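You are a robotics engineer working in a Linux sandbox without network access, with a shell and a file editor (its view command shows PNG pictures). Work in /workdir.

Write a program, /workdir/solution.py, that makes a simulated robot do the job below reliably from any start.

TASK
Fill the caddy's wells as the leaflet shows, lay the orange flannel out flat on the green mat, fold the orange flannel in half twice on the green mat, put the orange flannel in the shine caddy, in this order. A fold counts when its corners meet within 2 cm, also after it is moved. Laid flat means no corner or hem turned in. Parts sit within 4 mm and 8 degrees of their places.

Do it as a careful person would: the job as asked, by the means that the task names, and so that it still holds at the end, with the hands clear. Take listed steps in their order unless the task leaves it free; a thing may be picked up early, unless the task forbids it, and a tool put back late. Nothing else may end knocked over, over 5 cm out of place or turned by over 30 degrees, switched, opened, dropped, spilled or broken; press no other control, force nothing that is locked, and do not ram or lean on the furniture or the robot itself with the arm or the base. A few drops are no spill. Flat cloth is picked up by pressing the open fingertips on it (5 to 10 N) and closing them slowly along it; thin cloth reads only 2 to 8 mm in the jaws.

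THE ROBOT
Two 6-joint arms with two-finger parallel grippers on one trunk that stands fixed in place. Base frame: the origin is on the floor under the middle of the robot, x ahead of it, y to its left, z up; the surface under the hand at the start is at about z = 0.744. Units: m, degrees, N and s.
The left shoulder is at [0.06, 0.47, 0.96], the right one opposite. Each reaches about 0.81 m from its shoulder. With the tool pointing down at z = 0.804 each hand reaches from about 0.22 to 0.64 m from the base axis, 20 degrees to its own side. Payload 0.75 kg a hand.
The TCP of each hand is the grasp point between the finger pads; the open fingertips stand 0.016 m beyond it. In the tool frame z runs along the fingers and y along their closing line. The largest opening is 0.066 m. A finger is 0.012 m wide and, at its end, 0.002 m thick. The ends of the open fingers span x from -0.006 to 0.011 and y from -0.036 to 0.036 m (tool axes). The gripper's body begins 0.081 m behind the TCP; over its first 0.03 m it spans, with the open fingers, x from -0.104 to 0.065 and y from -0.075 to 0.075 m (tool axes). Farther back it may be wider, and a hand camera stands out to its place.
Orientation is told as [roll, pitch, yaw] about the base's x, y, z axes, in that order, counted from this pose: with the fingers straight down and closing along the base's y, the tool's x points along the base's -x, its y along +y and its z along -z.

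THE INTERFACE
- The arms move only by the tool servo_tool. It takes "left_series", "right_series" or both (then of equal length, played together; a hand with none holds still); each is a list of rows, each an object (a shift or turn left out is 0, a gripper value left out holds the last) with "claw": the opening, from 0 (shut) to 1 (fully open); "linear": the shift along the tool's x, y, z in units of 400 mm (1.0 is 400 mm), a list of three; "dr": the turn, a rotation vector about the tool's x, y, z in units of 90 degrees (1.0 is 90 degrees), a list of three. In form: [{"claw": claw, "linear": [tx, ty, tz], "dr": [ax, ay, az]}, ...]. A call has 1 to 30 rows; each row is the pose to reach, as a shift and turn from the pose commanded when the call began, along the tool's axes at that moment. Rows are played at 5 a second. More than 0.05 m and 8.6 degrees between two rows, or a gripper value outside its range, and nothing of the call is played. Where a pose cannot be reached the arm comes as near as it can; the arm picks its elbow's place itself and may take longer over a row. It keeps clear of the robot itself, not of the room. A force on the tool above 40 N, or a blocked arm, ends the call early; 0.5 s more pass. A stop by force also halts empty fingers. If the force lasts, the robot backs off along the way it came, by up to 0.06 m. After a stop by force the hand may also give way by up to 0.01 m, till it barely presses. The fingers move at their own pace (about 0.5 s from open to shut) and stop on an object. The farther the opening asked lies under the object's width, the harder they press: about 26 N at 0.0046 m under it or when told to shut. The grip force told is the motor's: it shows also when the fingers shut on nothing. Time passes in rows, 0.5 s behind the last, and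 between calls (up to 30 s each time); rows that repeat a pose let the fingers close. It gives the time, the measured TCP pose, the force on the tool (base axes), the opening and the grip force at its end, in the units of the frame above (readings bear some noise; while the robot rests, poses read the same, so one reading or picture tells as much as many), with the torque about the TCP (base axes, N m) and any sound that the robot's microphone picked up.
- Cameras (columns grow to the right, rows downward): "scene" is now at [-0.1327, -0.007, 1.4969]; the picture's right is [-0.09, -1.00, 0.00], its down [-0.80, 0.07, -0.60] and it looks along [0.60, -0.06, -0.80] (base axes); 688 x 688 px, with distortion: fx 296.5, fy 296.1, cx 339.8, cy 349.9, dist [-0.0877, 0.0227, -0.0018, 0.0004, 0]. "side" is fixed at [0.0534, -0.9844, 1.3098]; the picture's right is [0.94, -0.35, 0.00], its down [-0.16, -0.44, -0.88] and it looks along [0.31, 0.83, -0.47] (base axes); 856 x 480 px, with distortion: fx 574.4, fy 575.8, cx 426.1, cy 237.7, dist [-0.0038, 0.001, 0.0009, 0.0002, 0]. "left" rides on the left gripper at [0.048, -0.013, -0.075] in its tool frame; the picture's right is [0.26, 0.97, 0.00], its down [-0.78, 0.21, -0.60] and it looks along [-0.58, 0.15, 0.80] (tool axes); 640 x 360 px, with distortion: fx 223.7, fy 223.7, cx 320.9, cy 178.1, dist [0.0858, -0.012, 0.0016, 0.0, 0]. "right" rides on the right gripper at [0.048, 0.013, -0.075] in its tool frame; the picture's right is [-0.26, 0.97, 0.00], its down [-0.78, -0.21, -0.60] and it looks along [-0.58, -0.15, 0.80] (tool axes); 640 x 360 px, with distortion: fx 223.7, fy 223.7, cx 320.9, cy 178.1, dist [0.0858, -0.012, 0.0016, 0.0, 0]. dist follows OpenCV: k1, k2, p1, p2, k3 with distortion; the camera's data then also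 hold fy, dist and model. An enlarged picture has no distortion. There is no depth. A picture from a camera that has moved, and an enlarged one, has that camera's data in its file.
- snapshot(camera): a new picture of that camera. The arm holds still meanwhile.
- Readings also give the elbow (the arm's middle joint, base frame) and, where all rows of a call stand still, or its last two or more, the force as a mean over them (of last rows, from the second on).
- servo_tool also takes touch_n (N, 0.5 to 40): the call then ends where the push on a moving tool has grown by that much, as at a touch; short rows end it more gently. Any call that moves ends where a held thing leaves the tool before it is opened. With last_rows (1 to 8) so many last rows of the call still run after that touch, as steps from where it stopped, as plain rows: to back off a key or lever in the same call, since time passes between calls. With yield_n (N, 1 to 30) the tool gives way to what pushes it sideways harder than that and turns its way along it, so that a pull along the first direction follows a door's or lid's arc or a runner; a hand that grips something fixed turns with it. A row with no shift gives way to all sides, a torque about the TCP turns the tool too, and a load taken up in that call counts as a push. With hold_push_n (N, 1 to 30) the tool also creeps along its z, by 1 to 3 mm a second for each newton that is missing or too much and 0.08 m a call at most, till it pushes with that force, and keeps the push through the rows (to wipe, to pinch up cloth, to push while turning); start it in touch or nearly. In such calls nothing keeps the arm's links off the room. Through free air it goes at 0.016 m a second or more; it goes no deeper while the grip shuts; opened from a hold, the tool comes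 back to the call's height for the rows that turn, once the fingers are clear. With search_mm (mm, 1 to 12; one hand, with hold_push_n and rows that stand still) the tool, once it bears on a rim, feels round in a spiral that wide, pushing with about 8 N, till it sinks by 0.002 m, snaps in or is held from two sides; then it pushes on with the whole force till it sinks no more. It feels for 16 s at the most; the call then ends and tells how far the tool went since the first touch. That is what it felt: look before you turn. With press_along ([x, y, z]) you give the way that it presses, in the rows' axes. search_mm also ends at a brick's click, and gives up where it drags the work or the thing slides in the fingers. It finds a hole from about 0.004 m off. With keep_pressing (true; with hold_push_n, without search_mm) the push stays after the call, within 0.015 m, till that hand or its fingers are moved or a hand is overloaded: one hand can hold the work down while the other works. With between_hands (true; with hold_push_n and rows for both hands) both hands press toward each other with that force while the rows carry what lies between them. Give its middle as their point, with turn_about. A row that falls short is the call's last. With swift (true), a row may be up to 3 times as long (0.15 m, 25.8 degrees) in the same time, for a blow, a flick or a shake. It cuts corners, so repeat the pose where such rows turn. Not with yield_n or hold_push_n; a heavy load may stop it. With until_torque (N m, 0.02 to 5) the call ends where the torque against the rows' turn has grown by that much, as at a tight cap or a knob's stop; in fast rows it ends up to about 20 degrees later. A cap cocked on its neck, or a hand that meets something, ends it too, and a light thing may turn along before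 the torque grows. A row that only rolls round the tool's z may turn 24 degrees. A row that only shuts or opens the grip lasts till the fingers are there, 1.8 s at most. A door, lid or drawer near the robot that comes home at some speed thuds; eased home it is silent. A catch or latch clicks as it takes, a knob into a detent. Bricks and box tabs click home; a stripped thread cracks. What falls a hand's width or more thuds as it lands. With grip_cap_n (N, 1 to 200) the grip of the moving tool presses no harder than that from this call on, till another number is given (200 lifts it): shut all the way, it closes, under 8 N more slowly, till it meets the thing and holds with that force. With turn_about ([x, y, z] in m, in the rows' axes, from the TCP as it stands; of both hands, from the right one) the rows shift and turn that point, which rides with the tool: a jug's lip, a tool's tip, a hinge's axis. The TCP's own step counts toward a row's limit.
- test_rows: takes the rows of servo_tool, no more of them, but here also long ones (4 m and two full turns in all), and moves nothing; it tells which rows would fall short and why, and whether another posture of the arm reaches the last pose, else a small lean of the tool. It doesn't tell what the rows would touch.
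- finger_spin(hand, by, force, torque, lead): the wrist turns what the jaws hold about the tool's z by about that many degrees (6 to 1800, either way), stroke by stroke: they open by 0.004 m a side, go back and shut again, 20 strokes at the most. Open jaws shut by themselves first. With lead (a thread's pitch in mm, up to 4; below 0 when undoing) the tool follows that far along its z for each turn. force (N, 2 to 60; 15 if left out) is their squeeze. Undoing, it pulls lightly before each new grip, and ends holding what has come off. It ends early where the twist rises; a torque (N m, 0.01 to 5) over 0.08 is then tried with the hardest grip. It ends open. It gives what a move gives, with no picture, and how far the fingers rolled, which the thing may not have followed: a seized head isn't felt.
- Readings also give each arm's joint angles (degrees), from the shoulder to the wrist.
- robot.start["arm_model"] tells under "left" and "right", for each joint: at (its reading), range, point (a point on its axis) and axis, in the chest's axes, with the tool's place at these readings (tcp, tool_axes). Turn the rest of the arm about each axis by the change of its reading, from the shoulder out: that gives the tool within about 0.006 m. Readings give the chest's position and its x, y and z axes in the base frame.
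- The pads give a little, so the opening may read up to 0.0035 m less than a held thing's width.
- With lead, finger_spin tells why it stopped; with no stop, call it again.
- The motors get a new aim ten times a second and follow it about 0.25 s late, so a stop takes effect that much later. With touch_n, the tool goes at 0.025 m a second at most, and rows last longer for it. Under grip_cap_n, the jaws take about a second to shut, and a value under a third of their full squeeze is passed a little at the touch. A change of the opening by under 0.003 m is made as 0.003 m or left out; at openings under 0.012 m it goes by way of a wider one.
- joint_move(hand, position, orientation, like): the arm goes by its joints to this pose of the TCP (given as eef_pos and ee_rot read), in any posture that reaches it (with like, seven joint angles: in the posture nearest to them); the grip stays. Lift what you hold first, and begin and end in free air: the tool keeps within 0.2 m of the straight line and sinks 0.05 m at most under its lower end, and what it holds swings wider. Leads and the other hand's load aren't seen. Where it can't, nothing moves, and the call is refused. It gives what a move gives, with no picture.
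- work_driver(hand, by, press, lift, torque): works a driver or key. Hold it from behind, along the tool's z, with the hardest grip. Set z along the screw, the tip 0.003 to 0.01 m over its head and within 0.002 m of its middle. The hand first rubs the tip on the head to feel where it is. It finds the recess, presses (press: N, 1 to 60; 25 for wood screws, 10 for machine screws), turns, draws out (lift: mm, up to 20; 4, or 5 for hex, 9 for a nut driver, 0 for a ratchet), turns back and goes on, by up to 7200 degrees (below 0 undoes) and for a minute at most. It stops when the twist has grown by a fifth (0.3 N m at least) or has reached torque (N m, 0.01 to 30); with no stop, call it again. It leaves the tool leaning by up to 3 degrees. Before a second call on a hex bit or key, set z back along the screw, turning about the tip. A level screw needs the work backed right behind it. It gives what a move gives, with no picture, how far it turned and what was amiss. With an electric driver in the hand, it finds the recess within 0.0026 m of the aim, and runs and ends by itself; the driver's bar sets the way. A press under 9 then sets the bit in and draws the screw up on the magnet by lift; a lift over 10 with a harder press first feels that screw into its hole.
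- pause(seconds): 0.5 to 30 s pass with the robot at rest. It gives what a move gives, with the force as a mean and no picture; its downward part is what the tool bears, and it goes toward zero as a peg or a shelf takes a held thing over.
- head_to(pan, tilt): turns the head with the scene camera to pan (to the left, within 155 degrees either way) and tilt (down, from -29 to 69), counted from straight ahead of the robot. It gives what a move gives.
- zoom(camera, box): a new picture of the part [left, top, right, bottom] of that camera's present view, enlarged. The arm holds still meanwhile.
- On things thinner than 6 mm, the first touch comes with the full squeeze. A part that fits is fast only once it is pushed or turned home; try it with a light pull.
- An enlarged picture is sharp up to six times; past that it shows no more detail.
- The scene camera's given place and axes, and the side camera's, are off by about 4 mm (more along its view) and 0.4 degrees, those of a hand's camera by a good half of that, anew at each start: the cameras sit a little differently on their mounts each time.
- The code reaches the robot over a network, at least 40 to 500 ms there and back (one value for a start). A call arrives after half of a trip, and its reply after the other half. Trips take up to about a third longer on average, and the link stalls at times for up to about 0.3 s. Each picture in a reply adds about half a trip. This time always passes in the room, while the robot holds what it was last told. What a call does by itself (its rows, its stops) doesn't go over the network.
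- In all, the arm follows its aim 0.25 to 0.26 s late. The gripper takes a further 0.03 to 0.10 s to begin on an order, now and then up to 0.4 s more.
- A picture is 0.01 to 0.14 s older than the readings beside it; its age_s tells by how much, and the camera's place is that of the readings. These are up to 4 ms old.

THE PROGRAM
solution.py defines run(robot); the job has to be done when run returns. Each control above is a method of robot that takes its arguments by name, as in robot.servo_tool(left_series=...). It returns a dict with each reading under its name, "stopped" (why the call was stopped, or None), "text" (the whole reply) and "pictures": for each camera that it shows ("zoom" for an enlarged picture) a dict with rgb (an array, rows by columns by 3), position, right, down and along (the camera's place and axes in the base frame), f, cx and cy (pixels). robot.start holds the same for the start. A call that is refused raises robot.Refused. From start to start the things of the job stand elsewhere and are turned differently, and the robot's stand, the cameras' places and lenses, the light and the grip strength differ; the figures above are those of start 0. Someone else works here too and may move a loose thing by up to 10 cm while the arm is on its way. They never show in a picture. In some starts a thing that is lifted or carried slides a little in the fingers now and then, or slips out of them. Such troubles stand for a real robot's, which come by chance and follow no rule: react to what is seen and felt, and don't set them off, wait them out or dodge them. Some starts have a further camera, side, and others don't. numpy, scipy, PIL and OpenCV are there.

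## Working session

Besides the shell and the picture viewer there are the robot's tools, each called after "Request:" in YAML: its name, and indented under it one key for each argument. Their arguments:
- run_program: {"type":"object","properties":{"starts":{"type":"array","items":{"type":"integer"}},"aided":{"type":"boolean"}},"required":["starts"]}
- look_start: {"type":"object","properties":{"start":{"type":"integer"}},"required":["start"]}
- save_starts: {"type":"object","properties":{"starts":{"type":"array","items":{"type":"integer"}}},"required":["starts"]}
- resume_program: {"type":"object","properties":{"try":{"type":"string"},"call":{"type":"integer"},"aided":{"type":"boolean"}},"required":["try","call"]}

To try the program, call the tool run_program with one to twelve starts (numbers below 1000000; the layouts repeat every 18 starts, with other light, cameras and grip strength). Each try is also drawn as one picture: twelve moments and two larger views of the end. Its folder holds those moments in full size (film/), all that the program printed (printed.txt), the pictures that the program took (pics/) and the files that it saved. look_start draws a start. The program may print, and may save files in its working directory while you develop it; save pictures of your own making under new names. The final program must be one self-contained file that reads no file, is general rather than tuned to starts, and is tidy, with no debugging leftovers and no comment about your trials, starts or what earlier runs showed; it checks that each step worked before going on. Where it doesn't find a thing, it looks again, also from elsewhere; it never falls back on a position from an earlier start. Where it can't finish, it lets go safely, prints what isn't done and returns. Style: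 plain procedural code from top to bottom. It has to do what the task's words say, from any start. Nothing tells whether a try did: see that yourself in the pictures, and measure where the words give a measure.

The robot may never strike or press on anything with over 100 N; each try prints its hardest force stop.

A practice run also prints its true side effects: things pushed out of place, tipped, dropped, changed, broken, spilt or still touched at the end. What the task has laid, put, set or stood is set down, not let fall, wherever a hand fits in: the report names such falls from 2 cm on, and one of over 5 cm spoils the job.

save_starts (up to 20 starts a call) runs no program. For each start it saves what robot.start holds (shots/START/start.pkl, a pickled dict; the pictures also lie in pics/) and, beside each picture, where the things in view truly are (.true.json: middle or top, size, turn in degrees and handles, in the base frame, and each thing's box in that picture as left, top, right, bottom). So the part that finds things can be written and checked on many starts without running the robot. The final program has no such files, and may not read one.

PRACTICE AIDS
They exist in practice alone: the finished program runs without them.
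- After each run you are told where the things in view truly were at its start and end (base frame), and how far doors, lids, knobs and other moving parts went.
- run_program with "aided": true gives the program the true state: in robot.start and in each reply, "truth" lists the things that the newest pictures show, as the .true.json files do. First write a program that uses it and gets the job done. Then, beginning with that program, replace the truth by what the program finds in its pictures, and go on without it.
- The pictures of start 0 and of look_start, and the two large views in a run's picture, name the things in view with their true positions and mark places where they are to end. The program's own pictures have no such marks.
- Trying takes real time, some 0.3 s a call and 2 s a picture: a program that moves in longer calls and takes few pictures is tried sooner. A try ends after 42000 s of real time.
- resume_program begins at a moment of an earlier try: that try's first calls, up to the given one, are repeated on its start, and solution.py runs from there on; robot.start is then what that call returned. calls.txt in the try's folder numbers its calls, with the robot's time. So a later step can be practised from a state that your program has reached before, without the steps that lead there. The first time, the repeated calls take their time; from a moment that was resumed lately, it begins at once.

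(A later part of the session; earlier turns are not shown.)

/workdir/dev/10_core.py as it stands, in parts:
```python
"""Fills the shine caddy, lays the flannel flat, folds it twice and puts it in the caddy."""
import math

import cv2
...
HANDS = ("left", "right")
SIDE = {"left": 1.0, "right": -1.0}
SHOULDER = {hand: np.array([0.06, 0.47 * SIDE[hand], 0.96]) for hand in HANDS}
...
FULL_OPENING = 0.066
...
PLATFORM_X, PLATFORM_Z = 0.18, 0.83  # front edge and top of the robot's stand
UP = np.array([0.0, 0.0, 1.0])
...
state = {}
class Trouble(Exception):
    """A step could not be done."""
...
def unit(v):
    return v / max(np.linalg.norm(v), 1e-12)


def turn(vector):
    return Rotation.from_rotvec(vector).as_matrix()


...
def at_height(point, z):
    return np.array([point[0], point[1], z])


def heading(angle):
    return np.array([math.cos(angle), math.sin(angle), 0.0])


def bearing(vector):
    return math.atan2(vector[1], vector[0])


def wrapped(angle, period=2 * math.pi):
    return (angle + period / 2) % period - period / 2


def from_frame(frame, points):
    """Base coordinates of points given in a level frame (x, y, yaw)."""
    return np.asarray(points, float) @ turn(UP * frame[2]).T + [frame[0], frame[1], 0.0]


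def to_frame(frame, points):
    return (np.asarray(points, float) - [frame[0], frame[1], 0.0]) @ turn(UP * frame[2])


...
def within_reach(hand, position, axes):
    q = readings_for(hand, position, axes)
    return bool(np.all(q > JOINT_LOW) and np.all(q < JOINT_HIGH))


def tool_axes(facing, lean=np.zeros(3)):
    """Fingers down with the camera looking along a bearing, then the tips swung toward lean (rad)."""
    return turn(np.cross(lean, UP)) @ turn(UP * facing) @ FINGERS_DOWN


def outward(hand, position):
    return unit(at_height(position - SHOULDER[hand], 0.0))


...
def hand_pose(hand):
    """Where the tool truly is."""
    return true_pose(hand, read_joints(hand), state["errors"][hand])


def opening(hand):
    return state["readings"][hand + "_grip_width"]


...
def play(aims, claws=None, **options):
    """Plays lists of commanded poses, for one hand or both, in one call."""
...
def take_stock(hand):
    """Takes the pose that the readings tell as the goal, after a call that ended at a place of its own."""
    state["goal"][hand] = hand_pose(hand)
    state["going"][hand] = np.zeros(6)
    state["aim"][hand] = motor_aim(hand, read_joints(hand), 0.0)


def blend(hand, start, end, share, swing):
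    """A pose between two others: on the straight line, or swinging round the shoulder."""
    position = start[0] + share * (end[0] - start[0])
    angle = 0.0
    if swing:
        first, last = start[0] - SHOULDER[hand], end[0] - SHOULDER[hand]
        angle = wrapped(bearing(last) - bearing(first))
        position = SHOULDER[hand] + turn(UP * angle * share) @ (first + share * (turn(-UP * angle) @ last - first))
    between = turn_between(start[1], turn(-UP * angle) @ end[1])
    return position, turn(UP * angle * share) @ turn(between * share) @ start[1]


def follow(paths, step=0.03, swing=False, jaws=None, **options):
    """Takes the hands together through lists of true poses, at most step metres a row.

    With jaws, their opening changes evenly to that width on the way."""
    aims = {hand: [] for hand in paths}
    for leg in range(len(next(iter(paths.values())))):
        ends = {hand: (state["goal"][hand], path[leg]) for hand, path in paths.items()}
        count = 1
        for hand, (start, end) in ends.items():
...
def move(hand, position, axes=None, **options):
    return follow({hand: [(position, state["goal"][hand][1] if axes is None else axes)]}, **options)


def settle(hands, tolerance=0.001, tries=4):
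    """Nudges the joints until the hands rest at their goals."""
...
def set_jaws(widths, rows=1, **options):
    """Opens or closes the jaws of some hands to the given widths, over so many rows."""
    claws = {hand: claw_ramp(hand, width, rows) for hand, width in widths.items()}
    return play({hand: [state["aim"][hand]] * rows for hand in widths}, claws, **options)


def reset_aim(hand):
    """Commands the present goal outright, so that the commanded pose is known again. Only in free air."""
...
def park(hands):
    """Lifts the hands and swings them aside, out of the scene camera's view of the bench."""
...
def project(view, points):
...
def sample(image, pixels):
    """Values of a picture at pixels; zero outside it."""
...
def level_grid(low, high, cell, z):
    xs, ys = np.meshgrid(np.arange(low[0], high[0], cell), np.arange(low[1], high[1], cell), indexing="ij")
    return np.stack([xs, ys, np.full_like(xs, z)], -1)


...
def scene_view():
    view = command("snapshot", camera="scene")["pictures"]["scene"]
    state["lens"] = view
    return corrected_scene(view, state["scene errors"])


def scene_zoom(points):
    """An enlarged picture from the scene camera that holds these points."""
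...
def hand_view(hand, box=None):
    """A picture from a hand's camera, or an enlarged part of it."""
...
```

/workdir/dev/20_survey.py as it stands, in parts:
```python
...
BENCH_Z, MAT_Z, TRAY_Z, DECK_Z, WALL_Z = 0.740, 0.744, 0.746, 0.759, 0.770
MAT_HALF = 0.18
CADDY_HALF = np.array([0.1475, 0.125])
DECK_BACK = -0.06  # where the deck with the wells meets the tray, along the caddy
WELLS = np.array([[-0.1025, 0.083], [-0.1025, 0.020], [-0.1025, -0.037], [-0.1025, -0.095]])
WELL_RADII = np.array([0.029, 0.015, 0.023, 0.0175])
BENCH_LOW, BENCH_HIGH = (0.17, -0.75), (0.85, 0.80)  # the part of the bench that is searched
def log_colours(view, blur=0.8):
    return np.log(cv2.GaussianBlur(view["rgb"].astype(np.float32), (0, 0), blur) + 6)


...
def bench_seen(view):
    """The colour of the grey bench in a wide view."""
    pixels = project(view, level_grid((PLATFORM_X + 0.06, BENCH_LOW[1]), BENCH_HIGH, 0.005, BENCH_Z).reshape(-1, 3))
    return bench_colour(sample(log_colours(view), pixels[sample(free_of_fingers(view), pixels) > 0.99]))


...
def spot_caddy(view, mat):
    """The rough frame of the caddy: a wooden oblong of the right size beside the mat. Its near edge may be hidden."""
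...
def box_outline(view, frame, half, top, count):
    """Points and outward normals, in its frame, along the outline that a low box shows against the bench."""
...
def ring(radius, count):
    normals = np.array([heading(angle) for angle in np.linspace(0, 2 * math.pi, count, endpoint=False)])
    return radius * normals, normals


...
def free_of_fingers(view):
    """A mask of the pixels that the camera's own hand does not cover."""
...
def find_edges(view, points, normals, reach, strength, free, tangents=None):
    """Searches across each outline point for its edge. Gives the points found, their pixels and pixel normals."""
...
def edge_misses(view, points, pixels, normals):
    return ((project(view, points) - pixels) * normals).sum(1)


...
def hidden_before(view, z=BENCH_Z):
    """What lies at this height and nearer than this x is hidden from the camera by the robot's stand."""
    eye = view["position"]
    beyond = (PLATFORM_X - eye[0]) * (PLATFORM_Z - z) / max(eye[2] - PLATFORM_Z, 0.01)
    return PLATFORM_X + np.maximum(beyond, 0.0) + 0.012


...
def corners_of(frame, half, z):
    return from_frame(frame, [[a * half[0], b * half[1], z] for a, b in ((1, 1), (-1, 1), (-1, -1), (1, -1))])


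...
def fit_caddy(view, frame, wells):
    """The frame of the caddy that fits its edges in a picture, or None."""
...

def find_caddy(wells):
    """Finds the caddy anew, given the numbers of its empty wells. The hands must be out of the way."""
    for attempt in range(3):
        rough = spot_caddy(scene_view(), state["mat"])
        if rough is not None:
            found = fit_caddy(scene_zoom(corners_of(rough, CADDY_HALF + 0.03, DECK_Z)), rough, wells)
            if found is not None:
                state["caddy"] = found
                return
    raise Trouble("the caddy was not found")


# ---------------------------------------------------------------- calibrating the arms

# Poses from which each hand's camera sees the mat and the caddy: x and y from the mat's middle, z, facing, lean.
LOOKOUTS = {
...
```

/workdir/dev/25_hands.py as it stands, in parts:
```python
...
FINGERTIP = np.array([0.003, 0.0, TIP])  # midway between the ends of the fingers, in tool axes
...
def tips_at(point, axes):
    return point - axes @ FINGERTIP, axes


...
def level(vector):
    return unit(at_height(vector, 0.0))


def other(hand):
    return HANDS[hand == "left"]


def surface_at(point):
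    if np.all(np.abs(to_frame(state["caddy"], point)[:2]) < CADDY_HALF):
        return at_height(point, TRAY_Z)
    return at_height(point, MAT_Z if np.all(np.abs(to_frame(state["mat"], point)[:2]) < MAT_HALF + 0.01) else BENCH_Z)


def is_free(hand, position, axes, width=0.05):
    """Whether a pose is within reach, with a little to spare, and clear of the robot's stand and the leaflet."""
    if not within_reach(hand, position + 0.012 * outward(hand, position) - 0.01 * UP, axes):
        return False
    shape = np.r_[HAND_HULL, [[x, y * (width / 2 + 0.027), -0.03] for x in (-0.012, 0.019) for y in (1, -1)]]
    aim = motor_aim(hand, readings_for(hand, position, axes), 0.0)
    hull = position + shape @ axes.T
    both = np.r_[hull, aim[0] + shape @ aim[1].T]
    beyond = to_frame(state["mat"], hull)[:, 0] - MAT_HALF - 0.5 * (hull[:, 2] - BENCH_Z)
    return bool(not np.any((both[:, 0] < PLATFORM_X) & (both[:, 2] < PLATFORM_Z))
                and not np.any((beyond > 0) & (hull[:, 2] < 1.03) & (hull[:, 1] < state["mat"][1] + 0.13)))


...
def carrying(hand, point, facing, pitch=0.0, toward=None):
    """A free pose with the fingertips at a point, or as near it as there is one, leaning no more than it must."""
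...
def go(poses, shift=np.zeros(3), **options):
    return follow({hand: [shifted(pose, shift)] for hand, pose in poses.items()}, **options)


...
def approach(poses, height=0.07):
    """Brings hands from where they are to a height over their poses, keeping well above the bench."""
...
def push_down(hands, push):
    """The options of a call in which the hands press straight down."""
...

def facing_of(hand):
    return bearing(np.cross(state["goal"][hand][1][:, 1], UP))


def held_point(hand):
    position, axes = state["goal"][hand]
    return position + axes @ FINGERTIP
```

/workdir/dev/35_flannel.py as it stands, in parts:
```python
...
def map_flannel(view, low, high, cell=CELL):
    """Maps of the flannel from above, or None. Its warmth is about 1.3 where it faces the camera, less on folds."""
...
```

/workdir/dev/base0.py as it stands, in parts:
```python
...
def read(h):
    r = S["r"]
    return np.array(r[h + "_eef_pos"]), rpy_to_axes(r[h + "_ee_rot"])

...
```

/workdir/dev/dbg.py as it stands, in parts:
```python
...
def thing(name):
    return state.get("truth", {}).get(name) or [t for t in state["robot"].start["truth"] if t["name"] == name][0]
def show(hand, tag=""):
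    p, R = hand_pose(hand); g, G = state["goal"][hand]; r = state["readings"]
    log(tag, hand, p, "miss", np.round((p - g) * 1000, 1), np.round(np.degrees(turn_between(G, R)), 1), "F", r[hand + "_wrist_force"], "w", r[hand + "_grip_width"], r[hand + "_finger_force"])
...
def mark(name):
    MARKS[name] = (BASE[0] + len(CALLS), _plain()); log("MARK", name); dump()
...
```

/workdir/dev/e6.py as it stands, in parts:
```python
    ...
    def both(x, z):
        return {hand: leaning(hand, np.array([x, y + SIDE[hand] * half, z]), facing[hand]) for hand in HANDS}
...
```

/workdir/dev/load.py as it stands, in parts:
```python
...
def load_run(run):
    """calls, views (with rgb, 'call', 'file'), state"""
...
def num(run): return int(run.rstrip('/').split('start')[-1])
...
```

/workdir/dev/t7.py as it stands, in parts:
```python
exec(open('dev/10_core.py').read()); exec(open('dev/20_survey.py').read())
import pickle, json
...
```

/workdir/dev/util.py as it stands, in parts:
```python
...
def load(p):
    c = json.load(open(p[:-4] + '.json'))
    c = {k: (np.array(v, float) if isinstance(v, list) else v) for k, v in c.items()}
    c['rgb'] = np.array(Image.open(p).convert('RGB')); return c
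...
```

View /workdir/pics/m.png

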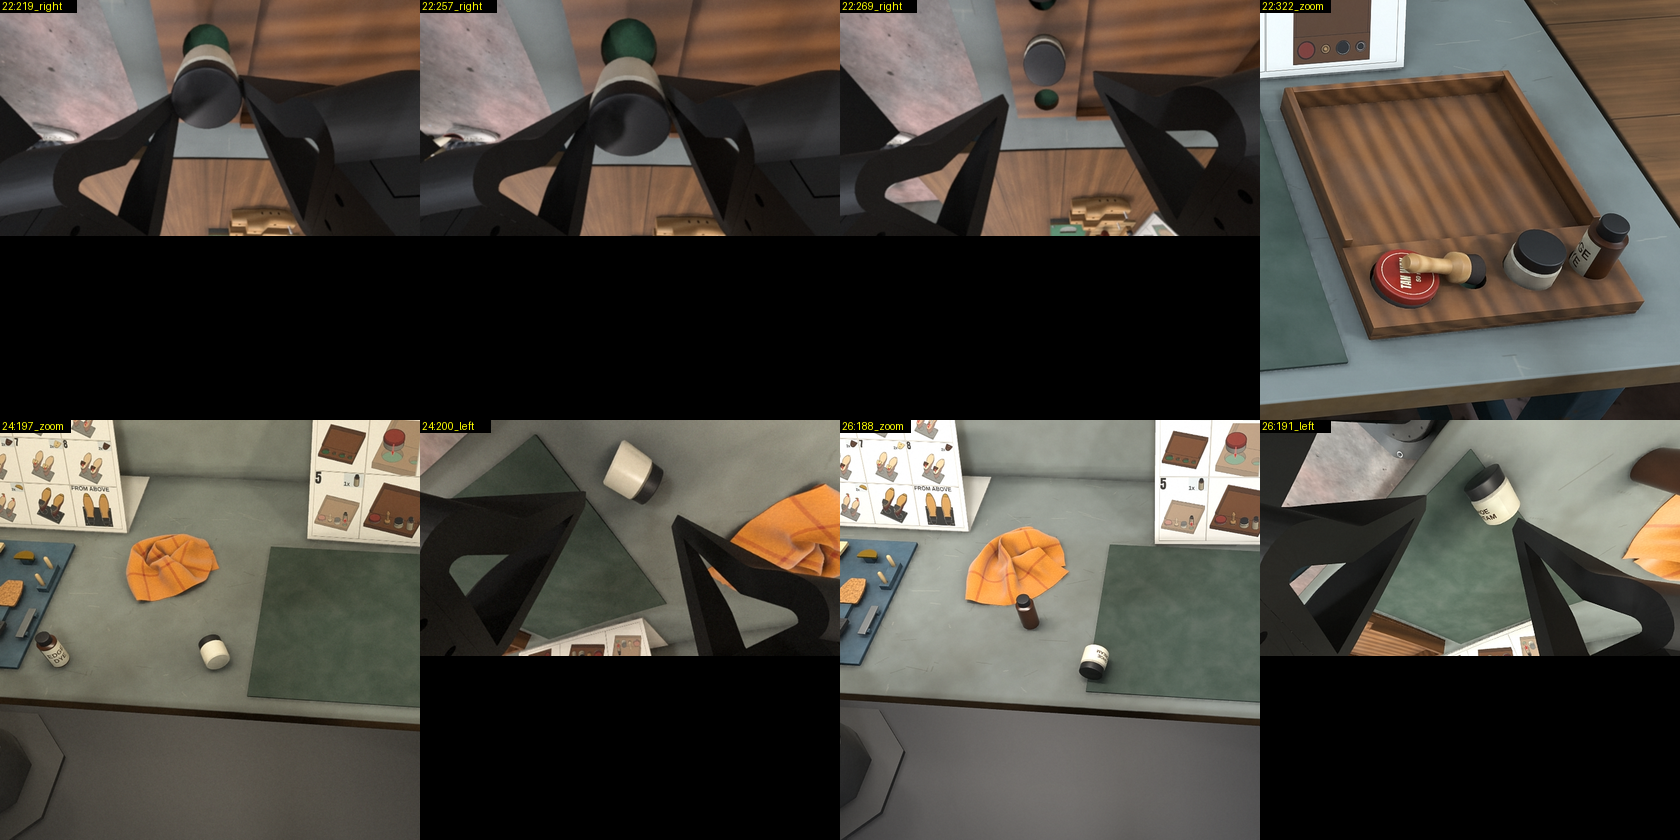

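```bash
cd /workdir && cp dev/30_parts.py dev/old_parts.py && python3 - <<'E'
def sub(path, a, b):
    s=open(path).read(); assert s.count(a)==1, (path,a); open(path,'w').write(s.replace(a,b))
s=open('dev/10_core.py').read()
a=s.index('def blend('); b=s.index('def follow(')
s=s[:a]+'''def blend(hand, start, end, share, swing):
    """A pose between two others: on the straight line, or swinging round the shoulder.

    The wrist rolls the way that its range allows, which is not always the shorter one."""
    first, last = start[0] - SHOULDER[hand], end[0] - SHOULDER[hand]
    angle = wrapped(bearing(last) - bearing(first))
    (facing, lean), (end_facing, end_lean) = attitude(start[1]), attitude(end[1])
    roll = wrapped(end_facing - bearing(last)) - wrapped(facing - bearing(first))
    swung, whole = turn(UP * angle * share * swing), turn(-UP * angle * swing)
    return (SHOULDER[hand] + swung @ (first + share * (whole @ last - first)),
            tool_axes(facing + share * (angle + roll), swung @ (lean + share * (whole @ end_lean - lean))))


'''+s[b:]
s=s.replace('''def outward(hand''','''def attitude(axes):
    """The facing and the lean of these tool axes."""
    lean = math.acos(min(-axes[2, 2], 1.0)) * unit(at_height(axes[:, 2], 0.0))
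    return bearing(turn(np.cross(UP, lean)) @ -axes[:, 0]), lean


def outward(hand''')
open('dev/10_core.py','w').write(s)

s=open('dev/25_hands.py').read()
a=s.index('def surface_at'); b=s.index('def is_free')
s=s[:a]+'''def surface_at(points):
    """The points on the bench, the mat or the caddy under or over these."""
    points = np.array(points, float)
    in_caddy = to_frame(state["caddy"], points)[..., :2]
    on_mat = np.all(np.abs(to_frame(state["mat"], points)[..., :2]) < MAT_HALF + 0.01, -1)
    points[..., 2] = np.where(np.all(np.abs(in_caddy) < CADDY_HALF, -1),
                              np.where(in_caddy[..., 0] < DECK_BACK, DECK_Z, TRAY_Z), np.where(on_mat, MAT_Z, BENCH_Z))
    return points


'''+s[b:]
s=s.replace('''with a little to spare, and clear of the robot's stand and the leaflet."""''','''with a little to spare, and clear of bench, robot's stand and leaflet."""''')
s=s.replace('''    return bool(not np.any((both[:, 0] < PLATFORM_X) & (both[:, 2] < PLATFORM_Z))
''','''    return bool(hull[:, 2].min() > MAT_Z + 0.006 and not np.any((both[:, 0] < PLATFORM_X) & (both[:, 2] < PLATFORM_Z))
''')
s=s.replace('''    return bearing(np.cross(state["goal"][hand][1][:, 1], UP))''','''    return attitude(state["goal"][hand][1])[0]''')
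s=s.replace('''def facing_of(hand):''','''def pitched(facing, pitch):
    return tool_axes(facing, pitch * heading(facing))


def facing_of(hand):''')
open('dev/25_hands.py','w').write(s)
E
cat > dev/30_parts.py <<'E'


# ---------------------------------------------------------------- seeing the parts

# The parts in the order of the leaflet and of the wells. "shape" is a stack of cylinders (foot, top, radius), "warmth"
# the range of log(red / blue) on its top, "grip" the height of the fingertips over a standing part's foot, and "waist"
# the height and radius at which a fallen one is taken.
PARTS = [
    {"name": "wax tin", "radius": 0.028, "height": 0.027, "grip": 0.017, "waist": (0.02, 0.028), "warmth": (0.3, 2.0),
     "shape": [(0.0, 0.018, 0.027), (0.018, 0.0262, 0.028)]},
    {"name": "dauber", "radius": 0.014, "height": 0.078, "grip": 0.019, "waist": (0.05, 0.0075), "warmth": (0.25, 1.15),
     "shape": [(0.0, 0.018, 0.0135), (0.018, 0.026, 0.014), (0.032, 0.064, 0.0068), (0.067, 0.074, 0.0088)]},
    {"name": "cream jar", "radius": 0.022, "height": 0.048, "grip": 0.019, "waist": (0.028, 0.022),
     "warmth": (-0.4, 0.2), "shape": [(0.001, 0.033, 0.022), (0.036, 0.0473, 0.021)]},
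    {"name": "edge dye bottle", "radius": 0.0165, "height": 0.075, "grip": 0.022, "waist": (0.043, 0.0165),
     "warmth": (-0.4, 0.2), "shape": [(0.001, 0.053, 0.0165), (0.062, 0.0745, 0.0118)]}]
LYING = [heading(angle) for angle in np.radians(np.arange(0, 360, 12))]


def outline_marks(part, eye):
    """Points on the edges that a part shows to an eye in its own xz plane, and the way that these edges run."""
    points, tangents = [], []
    for low, high, radius in part["shape"]:
        circle, normals = ring(radius, round(1300 * radius))
        for z in (low, high):
            points.append(circle + z * UP)
            tangents.append(np.cross(normals, UP))
        for sign in (1, -1):
            heights = np.arange(low + 0.002, high, 0.005)
            points.append(radius * heading(sign * math.acos(radius / max(eye[0], radius))) + heights[:, None] * UP)
            tangents.append(np.tile(UP, (len(heights), 1)))
    points, tangents = np.concatenate(points), np.concatenate(tangents)
    sight = (eye - points) / np.linalg.norm(eye - points, axis=1, keepdims=True)
    x, y, z = np.moveaxis(points + np.arange(0.001, 0.1, 0.001)[:, None, None] * sight, -1, 0)
    hidden = np.any([(z > low) & (z < high) & (np.hypot(x, y) < radius - 1e-4) for low, high, radius in part["shape"]],
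                    (0, 1))
    return points[~hidden], tangents[~hidden]


def edge_field(view, blur):
    """For each pixel, the doubled direction of its colour edge, of unit length where that edge is distinct."""
    if ("edges", blur) not in view:
        across, down = (cv2.Sobel(log_colours(view, blur), -1, *order) / 8 for order in ((1, 0), (0, 1)))
        view["edges", blur] = (np.stack([(across ** 2 - down ** 2).sum(-1), 2 * (across * down).sum(-1)], -1)
                               / ((across ** 2 + down ** 2).sum(-1, keepdims=True) + (0.05 / blur) ** 2))
    return view["edges", blur]


def foot_of(part, place, axis):
    """The foot of a part that stands at a place, or lies there with its middle."""
    return place + (1 - axis[2]) * (part["radius"] * UP - part["height"] / 2 * axis)


def match_part(view, part, feet, axis, cell):
    """How well a picture agrees with a part whose foot is at each of some points that lie near together."""
    eyes = view["position"] - feet
    toward = eyes - np.outer(eyes @ axis, axis)
    spans = np.linalg.norm(toward, axis=1, keepdims=True)
    frames = np.stack([toward / spans, np.cross(axis, toward / spans), 0 * toward + axis], 1)
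    points, tangents = outline_marks(part, np.array([spans.mean(), 0.0, eyes.mean(0) @ axis]))
    marks = feet[:, None] + points @ frames
    pixels = project(view, marks)
    along = (project(view, marks + 0.001 * tangents @ frames) - pixels) @ [1, 1j]
    field = edge_field(view, max(1, round(0.4 * cell * view["f"] / np.linalg.norm(eyes.mean(0)))))
    agree = -(sample(field, pixels) @ [1, -1j] * (along / (np.abs(along) + 1e-9)) ** 2).real
    shown = (sample(free_of_fingers(view), pixels) * (marks[..., 0] > hidden_before(view, marks[..., 2]))
             * ((marks - view["position"]) @ view["along"] > 0.02) * (marks[..., 2] > surface_at(feet)[:, 2:] - 0.005))
    top = feet[:, None] + (ring(0.6 * part["shape"][-1][2], 8)[0] + (part["height"] - 0.003) * UP) @ frames
    warmth = (np.log(sample(view["rgb"], project(view, top)) + 6.0) - state["bench"]) @ [1, 0, -1]
    tinted = np.mean((warmth > part["warmth"][0]) & (warmth < part["warmth"][1]), 1)
    return (agree * shown).sum(1) / np.maximum(shown.sum(1), 0.6 * len(points)) * np.minimum(0.4 + tinted, 1)


def around(place, reach, cell):
    return level_grid(place - reach, place + reach + cell / 2, cell, place[2]).reshape(-1, 3)


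def fanned(axis, degrees):
    return [axis] if axis[2] else [turn(UP * math.radians(angle)) @ axis for angle in degrees]


def spot_part(view, part, places, axes=(UP,)):
    """The best match for a part near one of these places and along one of these axes: its score, place and axis."""
    tiles = np.floor((places - places.min(0))[:, :2] / 0.1) @ [1, 100]
    matches = []
    for axis in axes:
        for tile in np.unique(tiles):
            scores = match_part(view, part, foot_of(part, places[tiles == tile], axis), axis, 0.003)
            matches.append((scores.max(), places[tiles == tile][scores.argmax()], axis))
    _, place, rough = max(matches, key=lambda match: match[0])
    near, matches = around(place, 0.003, 0.0005), []
    for axis in fanned(rough, range(-8, 9, 2)):
        scores = match_part(view, part, foot_of(part, near, axis), axis, 0.0005)
        matches.append((scores.max(), np.average(near, 0, np.maximum(scores - 0.9 * scores.max(), 1e-9)), axis))
    return max(matches, key=lambda match: match[0])


def bench_views():
    """Pictures of the bench, each with the places that it shows: from the scene camera, then from the hands'."""
    middle = state["mat"][1]
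    for low, high in (((0.19, -0.1), (0.66, middle + 0.57)), ((0.19, middle - 0.52), (0.66, -0.08))):
        view = scene_zoom(corners_of(np.r_[np.add(low, high) / 2, 0], np.subtract(high, low) / 2, BENCH_Z + 0.03))
        yield view, surface_at(level_grid(low, high, 0.003, 0.0).reshape(-1, 3))
    for x, y in [(x, y) for x in (0.27, 0.46) for y in middle + np.arange(0.45, -0.4, -0.2)]:
        hand = "left" if y > 0 else "right"
        facing = -SIDE[hand] * math.pi / 3
        park([other(hand)])
        approach({hand: carrying(hand, np.array([x, y, 0.9]) - 0.04 * heading(facing), facing)}, 0.0)
        view = hand_view(hand)
        state["bench"] = bench_seen(view)
        yield view, surface_at(around(np.array([x, y, 0.0]), 0.105, 0.003))


def find_part(number):
    """A part's place and axis, and the things that the fingers must keep off: x, y, radius and top of each."""
    wide = scene_view()
    state["bench"] = bench_seen(wide)
    things = [np.r_[point[:2], 0.0, WALL_Z] for point in from_frame(state["caddy"], box_outline(
        wide, state["caddy"], CADDY_HALF - 0.003, lambda side: WALL_Z, 25)[0]) if surface_at(point)[2] < DECK_Z]
    things += [np.r_[well_place(k)[:2], PARTS[k]["radius"], TRAY_Z + PARTS[k]["height"]] for k in state["filled"]]
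    heap = map_flannel(wide, BENCH_LOW, BENCH_HIGH, 0.003)
    if heap is not None:
        things += [np.r_[point[:2], 0.0, BENCH_Z + 0.025] for point in heap["grid"][heap["mask"]][::20]]
    for count, (view, places) in enumerate(bench_views()):
        if count == 0:
            others = [(part, spot_part(view, part, places)) for k, part in enumerate(PARTS)
                      if k != number and k not in state["filled"]]
            things += [np.r_[place[:2], part["radius"], place[2] + part["height"]]
                       for part, (score, place, _) in others if score > 0.44]
        for axes in ([UP], LYING):
            score, place, axis = spot_part(view, PARTS[number], places, axes)
            log("SEEN", PARTS[number]["name"], count, "%.2f" % score, place, axis, thing(PARTS[number]["name"])["centre"], thing(PARTS[number]["name"])["tilt"])
            if score > 0.58:
                return place, axis, things
    raise Trouble(f"the {PARTS[number]['name']} was not found")


def close_look(hand, part, place, axis):
    """The place and axis of a part under a hand, as the hand's camera sees it, or None if it isn't there."""
    view = hand_view(hand)
    state["bench"] = bench_seen(view)
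    score, place, axis = spot_part(view, part, around(place, 0.016, 0.002), fanned(axis, (-12, 0, 12)))
    log("CLOSE", hand, part["name"], "%.2f" % score, place, axis, thing(part["name"])["centre"])
    return (place, axis) if score > 0.5 else None


def held_foot(view, part, foot):
    """The foot of an upright part in the fingers, in tool axes, after any slide; None if it isn't seen there."""
    position, axes = view["tool"]
    slides = np.arange(-0.003, part["height"] - part["grip"], 0.001)
    scores = match_part(view, part, position + axes @ foot - np.outer(slides, UP), UP, 0.002)
    log("HELD", "%.3f %.2f" % (slides[scores.argmax()], scores.max()), opening(view["hand"]))
    return foot - slides[scores.argmax()] * UP @ axes if scores.max() > 0.25 else None


def well_place(number):
    return from_frame(state["caddy"], np.r_[WELLS[number], TRAY_Z])


def well_seen(view, number, foot):
    """Where a well is, from the arc of its rim that a hand's camera sees past the part held over it, or None."""
    place, free = well_place(number), free_of_fingers(view)
    body = [ring(radius + 0.0005, 16)[0] + z * UP for *ends, radius in PARTS[number]["shape"] for z in ends]
    covered = project(view, view["tool"][0] + view["tool"][1] @ foot + np.concatenate(body))
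    cv2.fillConvexPoly(free, cv2.convexHull(np.int32(covered)), 0)
    circle, normals = ring(WELL_RADII[number], 90)
    for reach in (12, 6, 3):
        good, pixels, across = find_edges(view, at_height(place, DECK_Z) + circle, normals, reach, well_to_wood, free)
        fit = least_squares(lambda x: np.r_[edge_misses(view, at_height(x, DECK_Z) + circle[good], pixels, across),
                                            (x - well_place(number)[:2]) / 0.003],
                            place[:2], loss="soft_l1", x_scale=0.002)
        place = at_height(fit.x, TRAY_Z)
    log("WELL", 1000 * (place - well_place(number)), np.sum(np.abs(fit.fun[:-2]) < 1.0))
    return place if np.sum(np.abs(fit.fun[:-2]) < 1.0) >= 12 else None


def look_at_wells():
    """Finds the caddy and notes which wells hold their parts. The hands must be out of the way."""
    view = find_caddy([k for k in range(4) if k not in state["filled"]])
    matches = [spot_part(view, part, around(well_place(k), 0.006, 0.002)) for k, part in enumerate(PARTS)]
    state["filled"] = [k for k, (score, place, _) in enumerate(matches)
                       if score > 0.4 and np.linalg.norm(place - well_place(k)) < 0.004]
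    log("WELLS", state["filled"], [("%.2f" % m[0], np.round(1000 * (m[1] - well_place(k))[:2])) for k, m in enumerate(matches)])


# ---------------------------------------------------------------- filling the wells

CLEAR_Z = BENCH_Z + 0.1  # over the tallest part
PITCHES = np.radians([0, -8, 8, -16, 16, 24, 32])


def open_width(part):
    return min(2 * part["radius"] + 0.018, FULL_OPENING)


def holds(hand):
    return opening(hand) > 0.008


def finger_room(part, tips, facing, things):
    """How far the open fingers round a part stay from other things."""
    x, y, radius, top = np.transpose(things)
    rise = top - tips[2]
    along, across, _ = np.abs(to_frame(np.r_[tips[:2], facing], np.c_[x, y, top])).T
    room = np.hypot(np.maximum(along - 0.008 - 0.3 * rise, 0),
                    np.maximum(across - open_width(part) / 2 - 0.004 - 0.55 * rise, 0)) - radius
    return room.min(initial=0.015, where=rise > -0.005)


def best_grip(hand, part, place, things, pitches):
    """The tool axes and pitch that leave the fingers round a standing part most room, the wrist turned little."""
    natural, tips = bearing(outward(hand, place)), place + part["grip"] * UP
    options = sorted((0.002 * abs(roll) + 0.012 * abs(pitch) - finger_room(part, tips, natural + roll, things),
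                      natural + roll, pitch) for roll in np.radians(np.arange(-120, 121, 10)) for pitch in pitches)
    for _, facing, pitch in options:
        if is_free(hand, *tips_at(tips, pitched(facing, pitch)), open_width(part)):
            return pitched(facing, pitch), pitch
    return None, None


def over(hand, point, axes):
    """The pose with the fingertips at a point, drawn toward the shoulder if the arm can't reach that."""
    position = tips_at(point, axes)[0]
    for _ in range(20):
        if not within_reach(hand, position, axes):
            position = position - 0.004 * outward(hand, position)
    return position, axes


def withdraw(hand, part):
    """Opens the jaws and lifts the hand over all parts."""
    set_jaws({hand: open_width(part)}, 2)
    move(hand, *over(hand, at_height(held_point(hand), CLEAR_Z), state["goal"][hand][1]), step=0.015)
    reset_aim(hand)


def grip_point(part, place, axis, axes):
    if axis[2]:
        return place + part["grip"] * UP
    return foot_of(part, place, axis) + part["waist"][0] * axis + 0.007 * axes[:, 2]


def pick(hand, part, place, axis, axes):
    """Grips a part, guided by the hand's camera. Gives its foot in the tool's axes, or None with the hand up."""
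    set_jaws({hand: open_width(part)})
    approach({hand: over(hand, at_height(grip_point(part, place, axis, axes), CLEAR_Z), axes)}, 0.0)
    top = place[2] + (part["height"] if axis[2] else 2 * part["radius"]) + 0.012
    for _ in range(2):
        seen = close_look(hand, part, place, axis)
        if seen is None:
            break
        axes = turn(UP * (1 - axis[2]) * (bearing(seen[1]) - bearing(axis))) @ axes
        place, axis = seen
        move(hand, *tips_at(at_height(grip_point(part, place, axis, axes), top), axes), step=0.015)
    else:
        settle([hand], 0.0015, 2)
        if not move(hand, *tips_at(grip_point(part, place, axis, axes), axes), step=0.01)["stopped"]:
            settle([hand], 0.001, 2)
            set_jaws({hand: 0.0}, 2)
            show(hand, "gripped")
            if abs(opening(hand) + 0.0015 - 2 * (part["radius"] if axis[2] else part["waist"][1])) < 0.005:
                position, axes = hand_pose(hand)
                return (foot_of(part, place, axis) - position) @ axes * [1, 0, 1]
    withdraw(hand, part)
    return None


def carry(hand, foot, points, axes, step=0.018):
    """Takes a held part's foot through points. False if the part is lost."""
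    for point in points:
        if holds(hand):
            move(hand, *over(hand, point + axes @ (FINGERTIP - foot), axes), step=step)
    return holds(hand)


def lift(hand, foot, end, things):
    """Lifts a held part over the things that lie on its way to a point. Gives that point at this height."""
    position, axes = state["goal"][hand]
    start = position + axes @ foot
    x, y, radius, top = np.transpose(things)
    along, across, _ = to_frame(np.r_[start[:2], bearing(end - start)], np.c_[x, y, top]).T
    near = (along > 0) & (along < np.linalg.norm(end - start) + 0.06) & (np.abs(across) < radius + 0.06)
    height = top.max(initial=MAT_Z + 0.005, where=near) + 0.025
    carry(hand, foot, [at_height(start, height)], axes)
    return at_height(end, height)


def stand_on_mat(hand, part, foot, spot, axes, things):
    """Carries a held part to a spot, lowers it till it bears and lets go. False if it was lost on the way."""
    held = carry(hand, foot, [lift(hand, foot, spot, things), spot + 0.022 * UP], axes)
    if held:
        play({hand: [state["aim"][hand]] * 9}, **push_down([hand], 3.0))
        show(hand, "stood")
        held = holds(hand)
    withdraw(hand, part)
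    return held


def stand_up(part, place, axis, spot, things):
    """Takes a fallen part with the fingers slanting toward its foot, tips it upright and stands it at a spot."""
    for slant, skew, hand in itertools.product(np.radians([-35, -25, -12, 0, 15]), (0, 0.15, -0.15, 0.3, -0.3), HANDS):
        axes = pitched(bearing(axis) + skew, slant)
        if is_free(hand, *tips_at(grip_point(part, place, axis, axes), axes), open_width(part)):
            break
    else:
        raise Trouble(f"the {part['name']} has fallen out of reach")
    log("STAND UP", hand, slant, skew)
    park([other(hand)])
    foot = pick(hand, part, place, axis, axes)
    if foot is not None:
        carry(hand, foot, [at_height(foot_of(part, place, axis), CLEAR_Z)], axes)
        for pitch, facing in itertools.product(slant + np.radians(np.arange(90, 0, -4)), (1.9, 2.2, 1.6, 2.5)):
            axes = pitched(-SIDE[hand] * facing, pitch)
            if is_free(hand, spot + part["radius"] * math.cos(pitch - slant) * UP - axes @ foot, axes):
                break
        log("TIPPED", math.degrees(pitch - slant), facing)
        carry(hand, foot, [at_height(spot, CLEAR_Z)], axes)
        stand_on_mat(hand, part, foot, spot + part["radius"] * math.cos(pitch - slant) * UP, axes, things)


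def insert(number, foot, axes, things):
    """Carries the part in the right hand over the tray to its well and sinks it in. False if it didn't go in."""
    def depth():
        position, frame = hand_pose("right")
        return DECK_Z - (position + frame @ foot)[2]

    part, behind = PARTS[number], 0.075 * heading(state["caddy"][2])
    entry = lift("right", foot, from_frame(state["caddy"], [WELLS[0, 0], CADDY_HALF[1], 0.0]) + behind, things)
    lookout_point = at_height(well_place(number) - 0.008 * level(axes[:, 0]), DECK_Z + 0.045)
    if not carry("right", foot, [entry, lookout_point + behind, lookout_point], axes):
        return False
    view = hand_view("right")
    foot = held_foot(view, part, foot)
    well = None if foot is None else well_seen(view, number, foot)
    if well is None or not carry("right", foot, [at_height(well, DECK_Z + 0.006)], axes, 0.012):
        return False
    settle(["right"], 0.0006)
    show("right", "over well")
    carry("right", foot, [at_height(well, DECK_Z - 0.006)], axes, 0.002)
    show("right", "tried %.4f" % depth())
    if depth() > 0.0035:
        carry("right", foot, [well], axes, 0.003)
    else:
        reply = play({"right": [state["aim"]["right"]] * 3}, search_mm=4, **push_down(["right"], 6.0))
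        log("SEARCH", reply["stopped"])
        take_stock("right")
    show("right", "seated %.4f" % depth())
    return depth() > 0.006


def fill_well(number):
    """One try at a well: the left hand stands the part on the mat, where the right hand takes it."""
    part = PARTS[number]
    spot = np.array([max(0.32, state["mat"][0] - 0.14), -0.015, MAT_Z])
    place, axis, things = find_part(number)
    if not axis[2]:
        stand_up(part, place, axis, spot, things)
        return
    well_axes, pitch = best_grip("right", part, well_place(number), things, PITCHES)
    if well_axes is None:
        raise Trouble(f"the well of the {part['name']} is out of reach")
    log("WELL GRIP", pitch, math.degrees(attitude(well_axes)[0]))
    if best_grip("right", part, place, things, [pitch])[0] is None:
        hand = min(HANDS, key=lambda hand: np.linalg.norm(place - SHOULDER[hand]))
        axes, first_pitch = best_grip(hand, part, place, things, PITCHES)
        if axes is None:
            raise Trouble(f"the {part['name']} is out of reach")
        park([other(hand)])
        foot = pick(hand, part, place, UP, axes)
        axes = best_grip(hand, part, spot, things, [first_pitch])[0]
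        if foot is None or not stand_on_mat(hand, part, foot, spot, axes, things):
            return
        place = spot
    park(["left"])
    axes = best_grip("right", part, place, things, [pitch])[0]
    foot = pick("right", part, place, UP, axes)
    if foot is None:
        return
    if not insert(number, foot, well_axes, things) and holds("right"):
        carry("right", foot, [at_height(held_point("right"), CLEAR_Z + 0.02)], well_axes)
        reset_aim("right")
        stand_on_mat("right", part, foot, spot, best_grip("right", part, spot, things, [pitch])[0], things)
    else:
        withdraw("right", part)


def fill_wells():
    """Fills the wells in the leaflet's order, looking at all of them after each try."""
    state["filled"] = []
    for _ in range(16):
        park(HANDS)
        look_at_wells()
        empty = [number for number in range(4) if number not in state["filled"]]
        mark("wells%d" % _)
        if not empty:
            return
        fill_well(empty[0])
    raise Trouble("the wells could not all be filled")
E
python3 - <<'E'
def sub(path, a, b):
    s=open(path).read(); assert s.count(a)==1, (path,a); open(path,'w').write(s.replace(a,b))
sub('/workdir/dev/10_core.py','import math\n','import itertools\nimport math\n')
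s=open('/workdir/dev/20_survey.py').read()
a=s.index('def find_caddy'); b=s.index('# ---------------------------------------------------------------- calibrating')
s=s[:a]+'''def find_caddy(wells):
    """Finds the caddy anew, given the numbers of its empty wells, and gives an enlarged picture of it."""
    for attempt in range(3):
        wide = scene_view()
        state["bench"], rough = bench_seen(wide), spot_caddy(wide, state["mat"])
        if rough is not None:
            view = scene_zoom(corners_of(rough, CADDY_HALF + 0.03, DECK_Z + 0.01))
            found = fit_caddy(view, rough, wells)
            if found is not None:
                state["caddy"] = found
                return view
    raise Trouble("the caddy was not found")


'''+s[b:]
open('/workdir/dev/20_survey.py','w').write(s)
E
cat > dev/t25.py <<'E'
exec(open('/workdir/dev/load.py').read())
import time
def log(*a): print('   ',*a)
for run in sorted(glob.glob('runs/027_*')):
    calls, views, st = load_run(run); state.update(st)
    out=[]
    for i,v in enumerate(views):
        if 'hand' not in v and np.any(v.get('dist',0)): state['bench']=bench_seen(v); continue
        if 'hand' in v: continue
        p=project(v,np.r_[st['caddy'][:2],.76])
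        if np.linalg.norm(p-344)<120:
            tr={p['name']:v['truth'].get(p['name']) for p in PARTS}
            fil=[k for k,p in enumerate(PARTS) if tr[p['name']] and tr[p['name']]['centre'][1]<-.15]
            fr=fit_caddy(v,st['caddy'],[k for k in range(4) if k not in fil])
            if fr is None: print('NOFIT'); continue
            state['caddy']=fr
            ms=[spot_part(v,part,around(well_place(k),.006,.002)) for k,part in enumerate(PARTS)]
            s=' '.join('%s%.2f/%.0f'%('*' if k in fil else ' ',m[0],1000*np.linalg.norm(m[1]-well_place(k))) for k,m in enumerate(ms))
            if not out or out[-1][0]!=fil: out.append((fil,s))
    print(num(run),' | '.join(s for f,s in out))
E
python3 dev/t25.py
```

```text
12  0.33/4  0.22/5  0.04/9  0.15/4 | *0.88/2  0.21/5  0.03/11  0.15/4 | *0.86/1 *0.71/1  0.03/2  0.12/4 | *0.86/2 *0.72/1 *0.90/3  0.12/4 | *0.88/2 *0.71/1 *0.87/3 *0.67/2
14  0.19/7  0.17/7  0.15/13  0.10/9 | *0.51/2  0.17/7  0.15/13  0.10/9 | *0.51/2 *0.65/0  0.15/13  0.09/9 | *0.50/2 *0.63/1 *0.65/2  0.11/8 | *0.49/2 *0.67/1 *0.65/2 *0.67/2
19  0.33/5  0.21/7  0.04/7  0.18/9 | *0.86/2  0.19/8  0.04/9  0.17/9 | *0.88/1 *0.65/2  0.04/7  0.18/8 | *0.88/2 *0.66/2 *0.86/3  0.18/8 | *0.87/2 *0.65/2 *0.86/4 *0.65/2
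20  0.35/5  0.20/9  0.04/8  0.15/7 | *0.87/2  0.19/8  0.03/10  0.17/6 | *0.87/3 *0.65/2  0.03/9  0.16/6 | *0.86/2 *0.66/2 *0.86/2  0.17/6 | *0.85/2 *0.65/2 *0.86/2 *0.70/2
22  0.33/4  0.20/8  0.03/8  0.18/8 | *0.86/2  0.20/7  0.03/5  0.18/7 | *0.86/2 *0.68/1  0.04/8  0.18/7 | *0.82/2 *0.15/5 *0.86/2  0.18/7 | *0.81/2 *0.14/5 *0.86/2 *0.64/2
24  0.36/5  0.22/7  0.09/11  0.13/3 | *0.86/2  0.23/5  0.02/2  0.10/4 | *0.86/2 *0.71/2  0.09/11  0.12/4 | *0.86/2 *0.70/2  0.03/9 *0.66/3
26  0.34/4  0.22/7  0.02/10  0.10/3 | *0.86/1  0.22/6  0.02/8  0.09/3 | *0.87/1 *0.65/2  0.09/11  0.09/4 | *0.86/1 *0.66/2  0.01/8 *0.70/3
28  0.33/6  0.20/7  0.04/9  0.17/6 | *0.85/2  0.24/11  0.04/4  0.18/7 | *0.88/2 *0.66/2  0.03/8  0.17/7 | *0.90/2 *0.65/2 *0.87/3  0.19/7 | *0.89/2 *0.63/2 *0.84/3 *0.68/2
31  0.35/4  0.21/8  0.04/10  0.18/4 | *0.87/2  0.20/7  0.03/7  0.19/4 | *0.87/2 *0.70/2  0.03/7  0.18/4 | *0.87/2 *0.67/2 *0.87/2  0.18/4 | *0.86/2 *0.69/2 *0.86/2 *0.67/2
35  0.32/4  0.20/9  0.04/6  0.16/11 | *0.85/2  0.20/6  0.03/7  0.17/9 | *0.85/2 *0.65/1  0.04/8  0.17/9 | *0.86/2 *0.66/1 *0.87/3  0.16/9 | *0.86/3 *0.66/1 *0.86/3 *0.68/2
```

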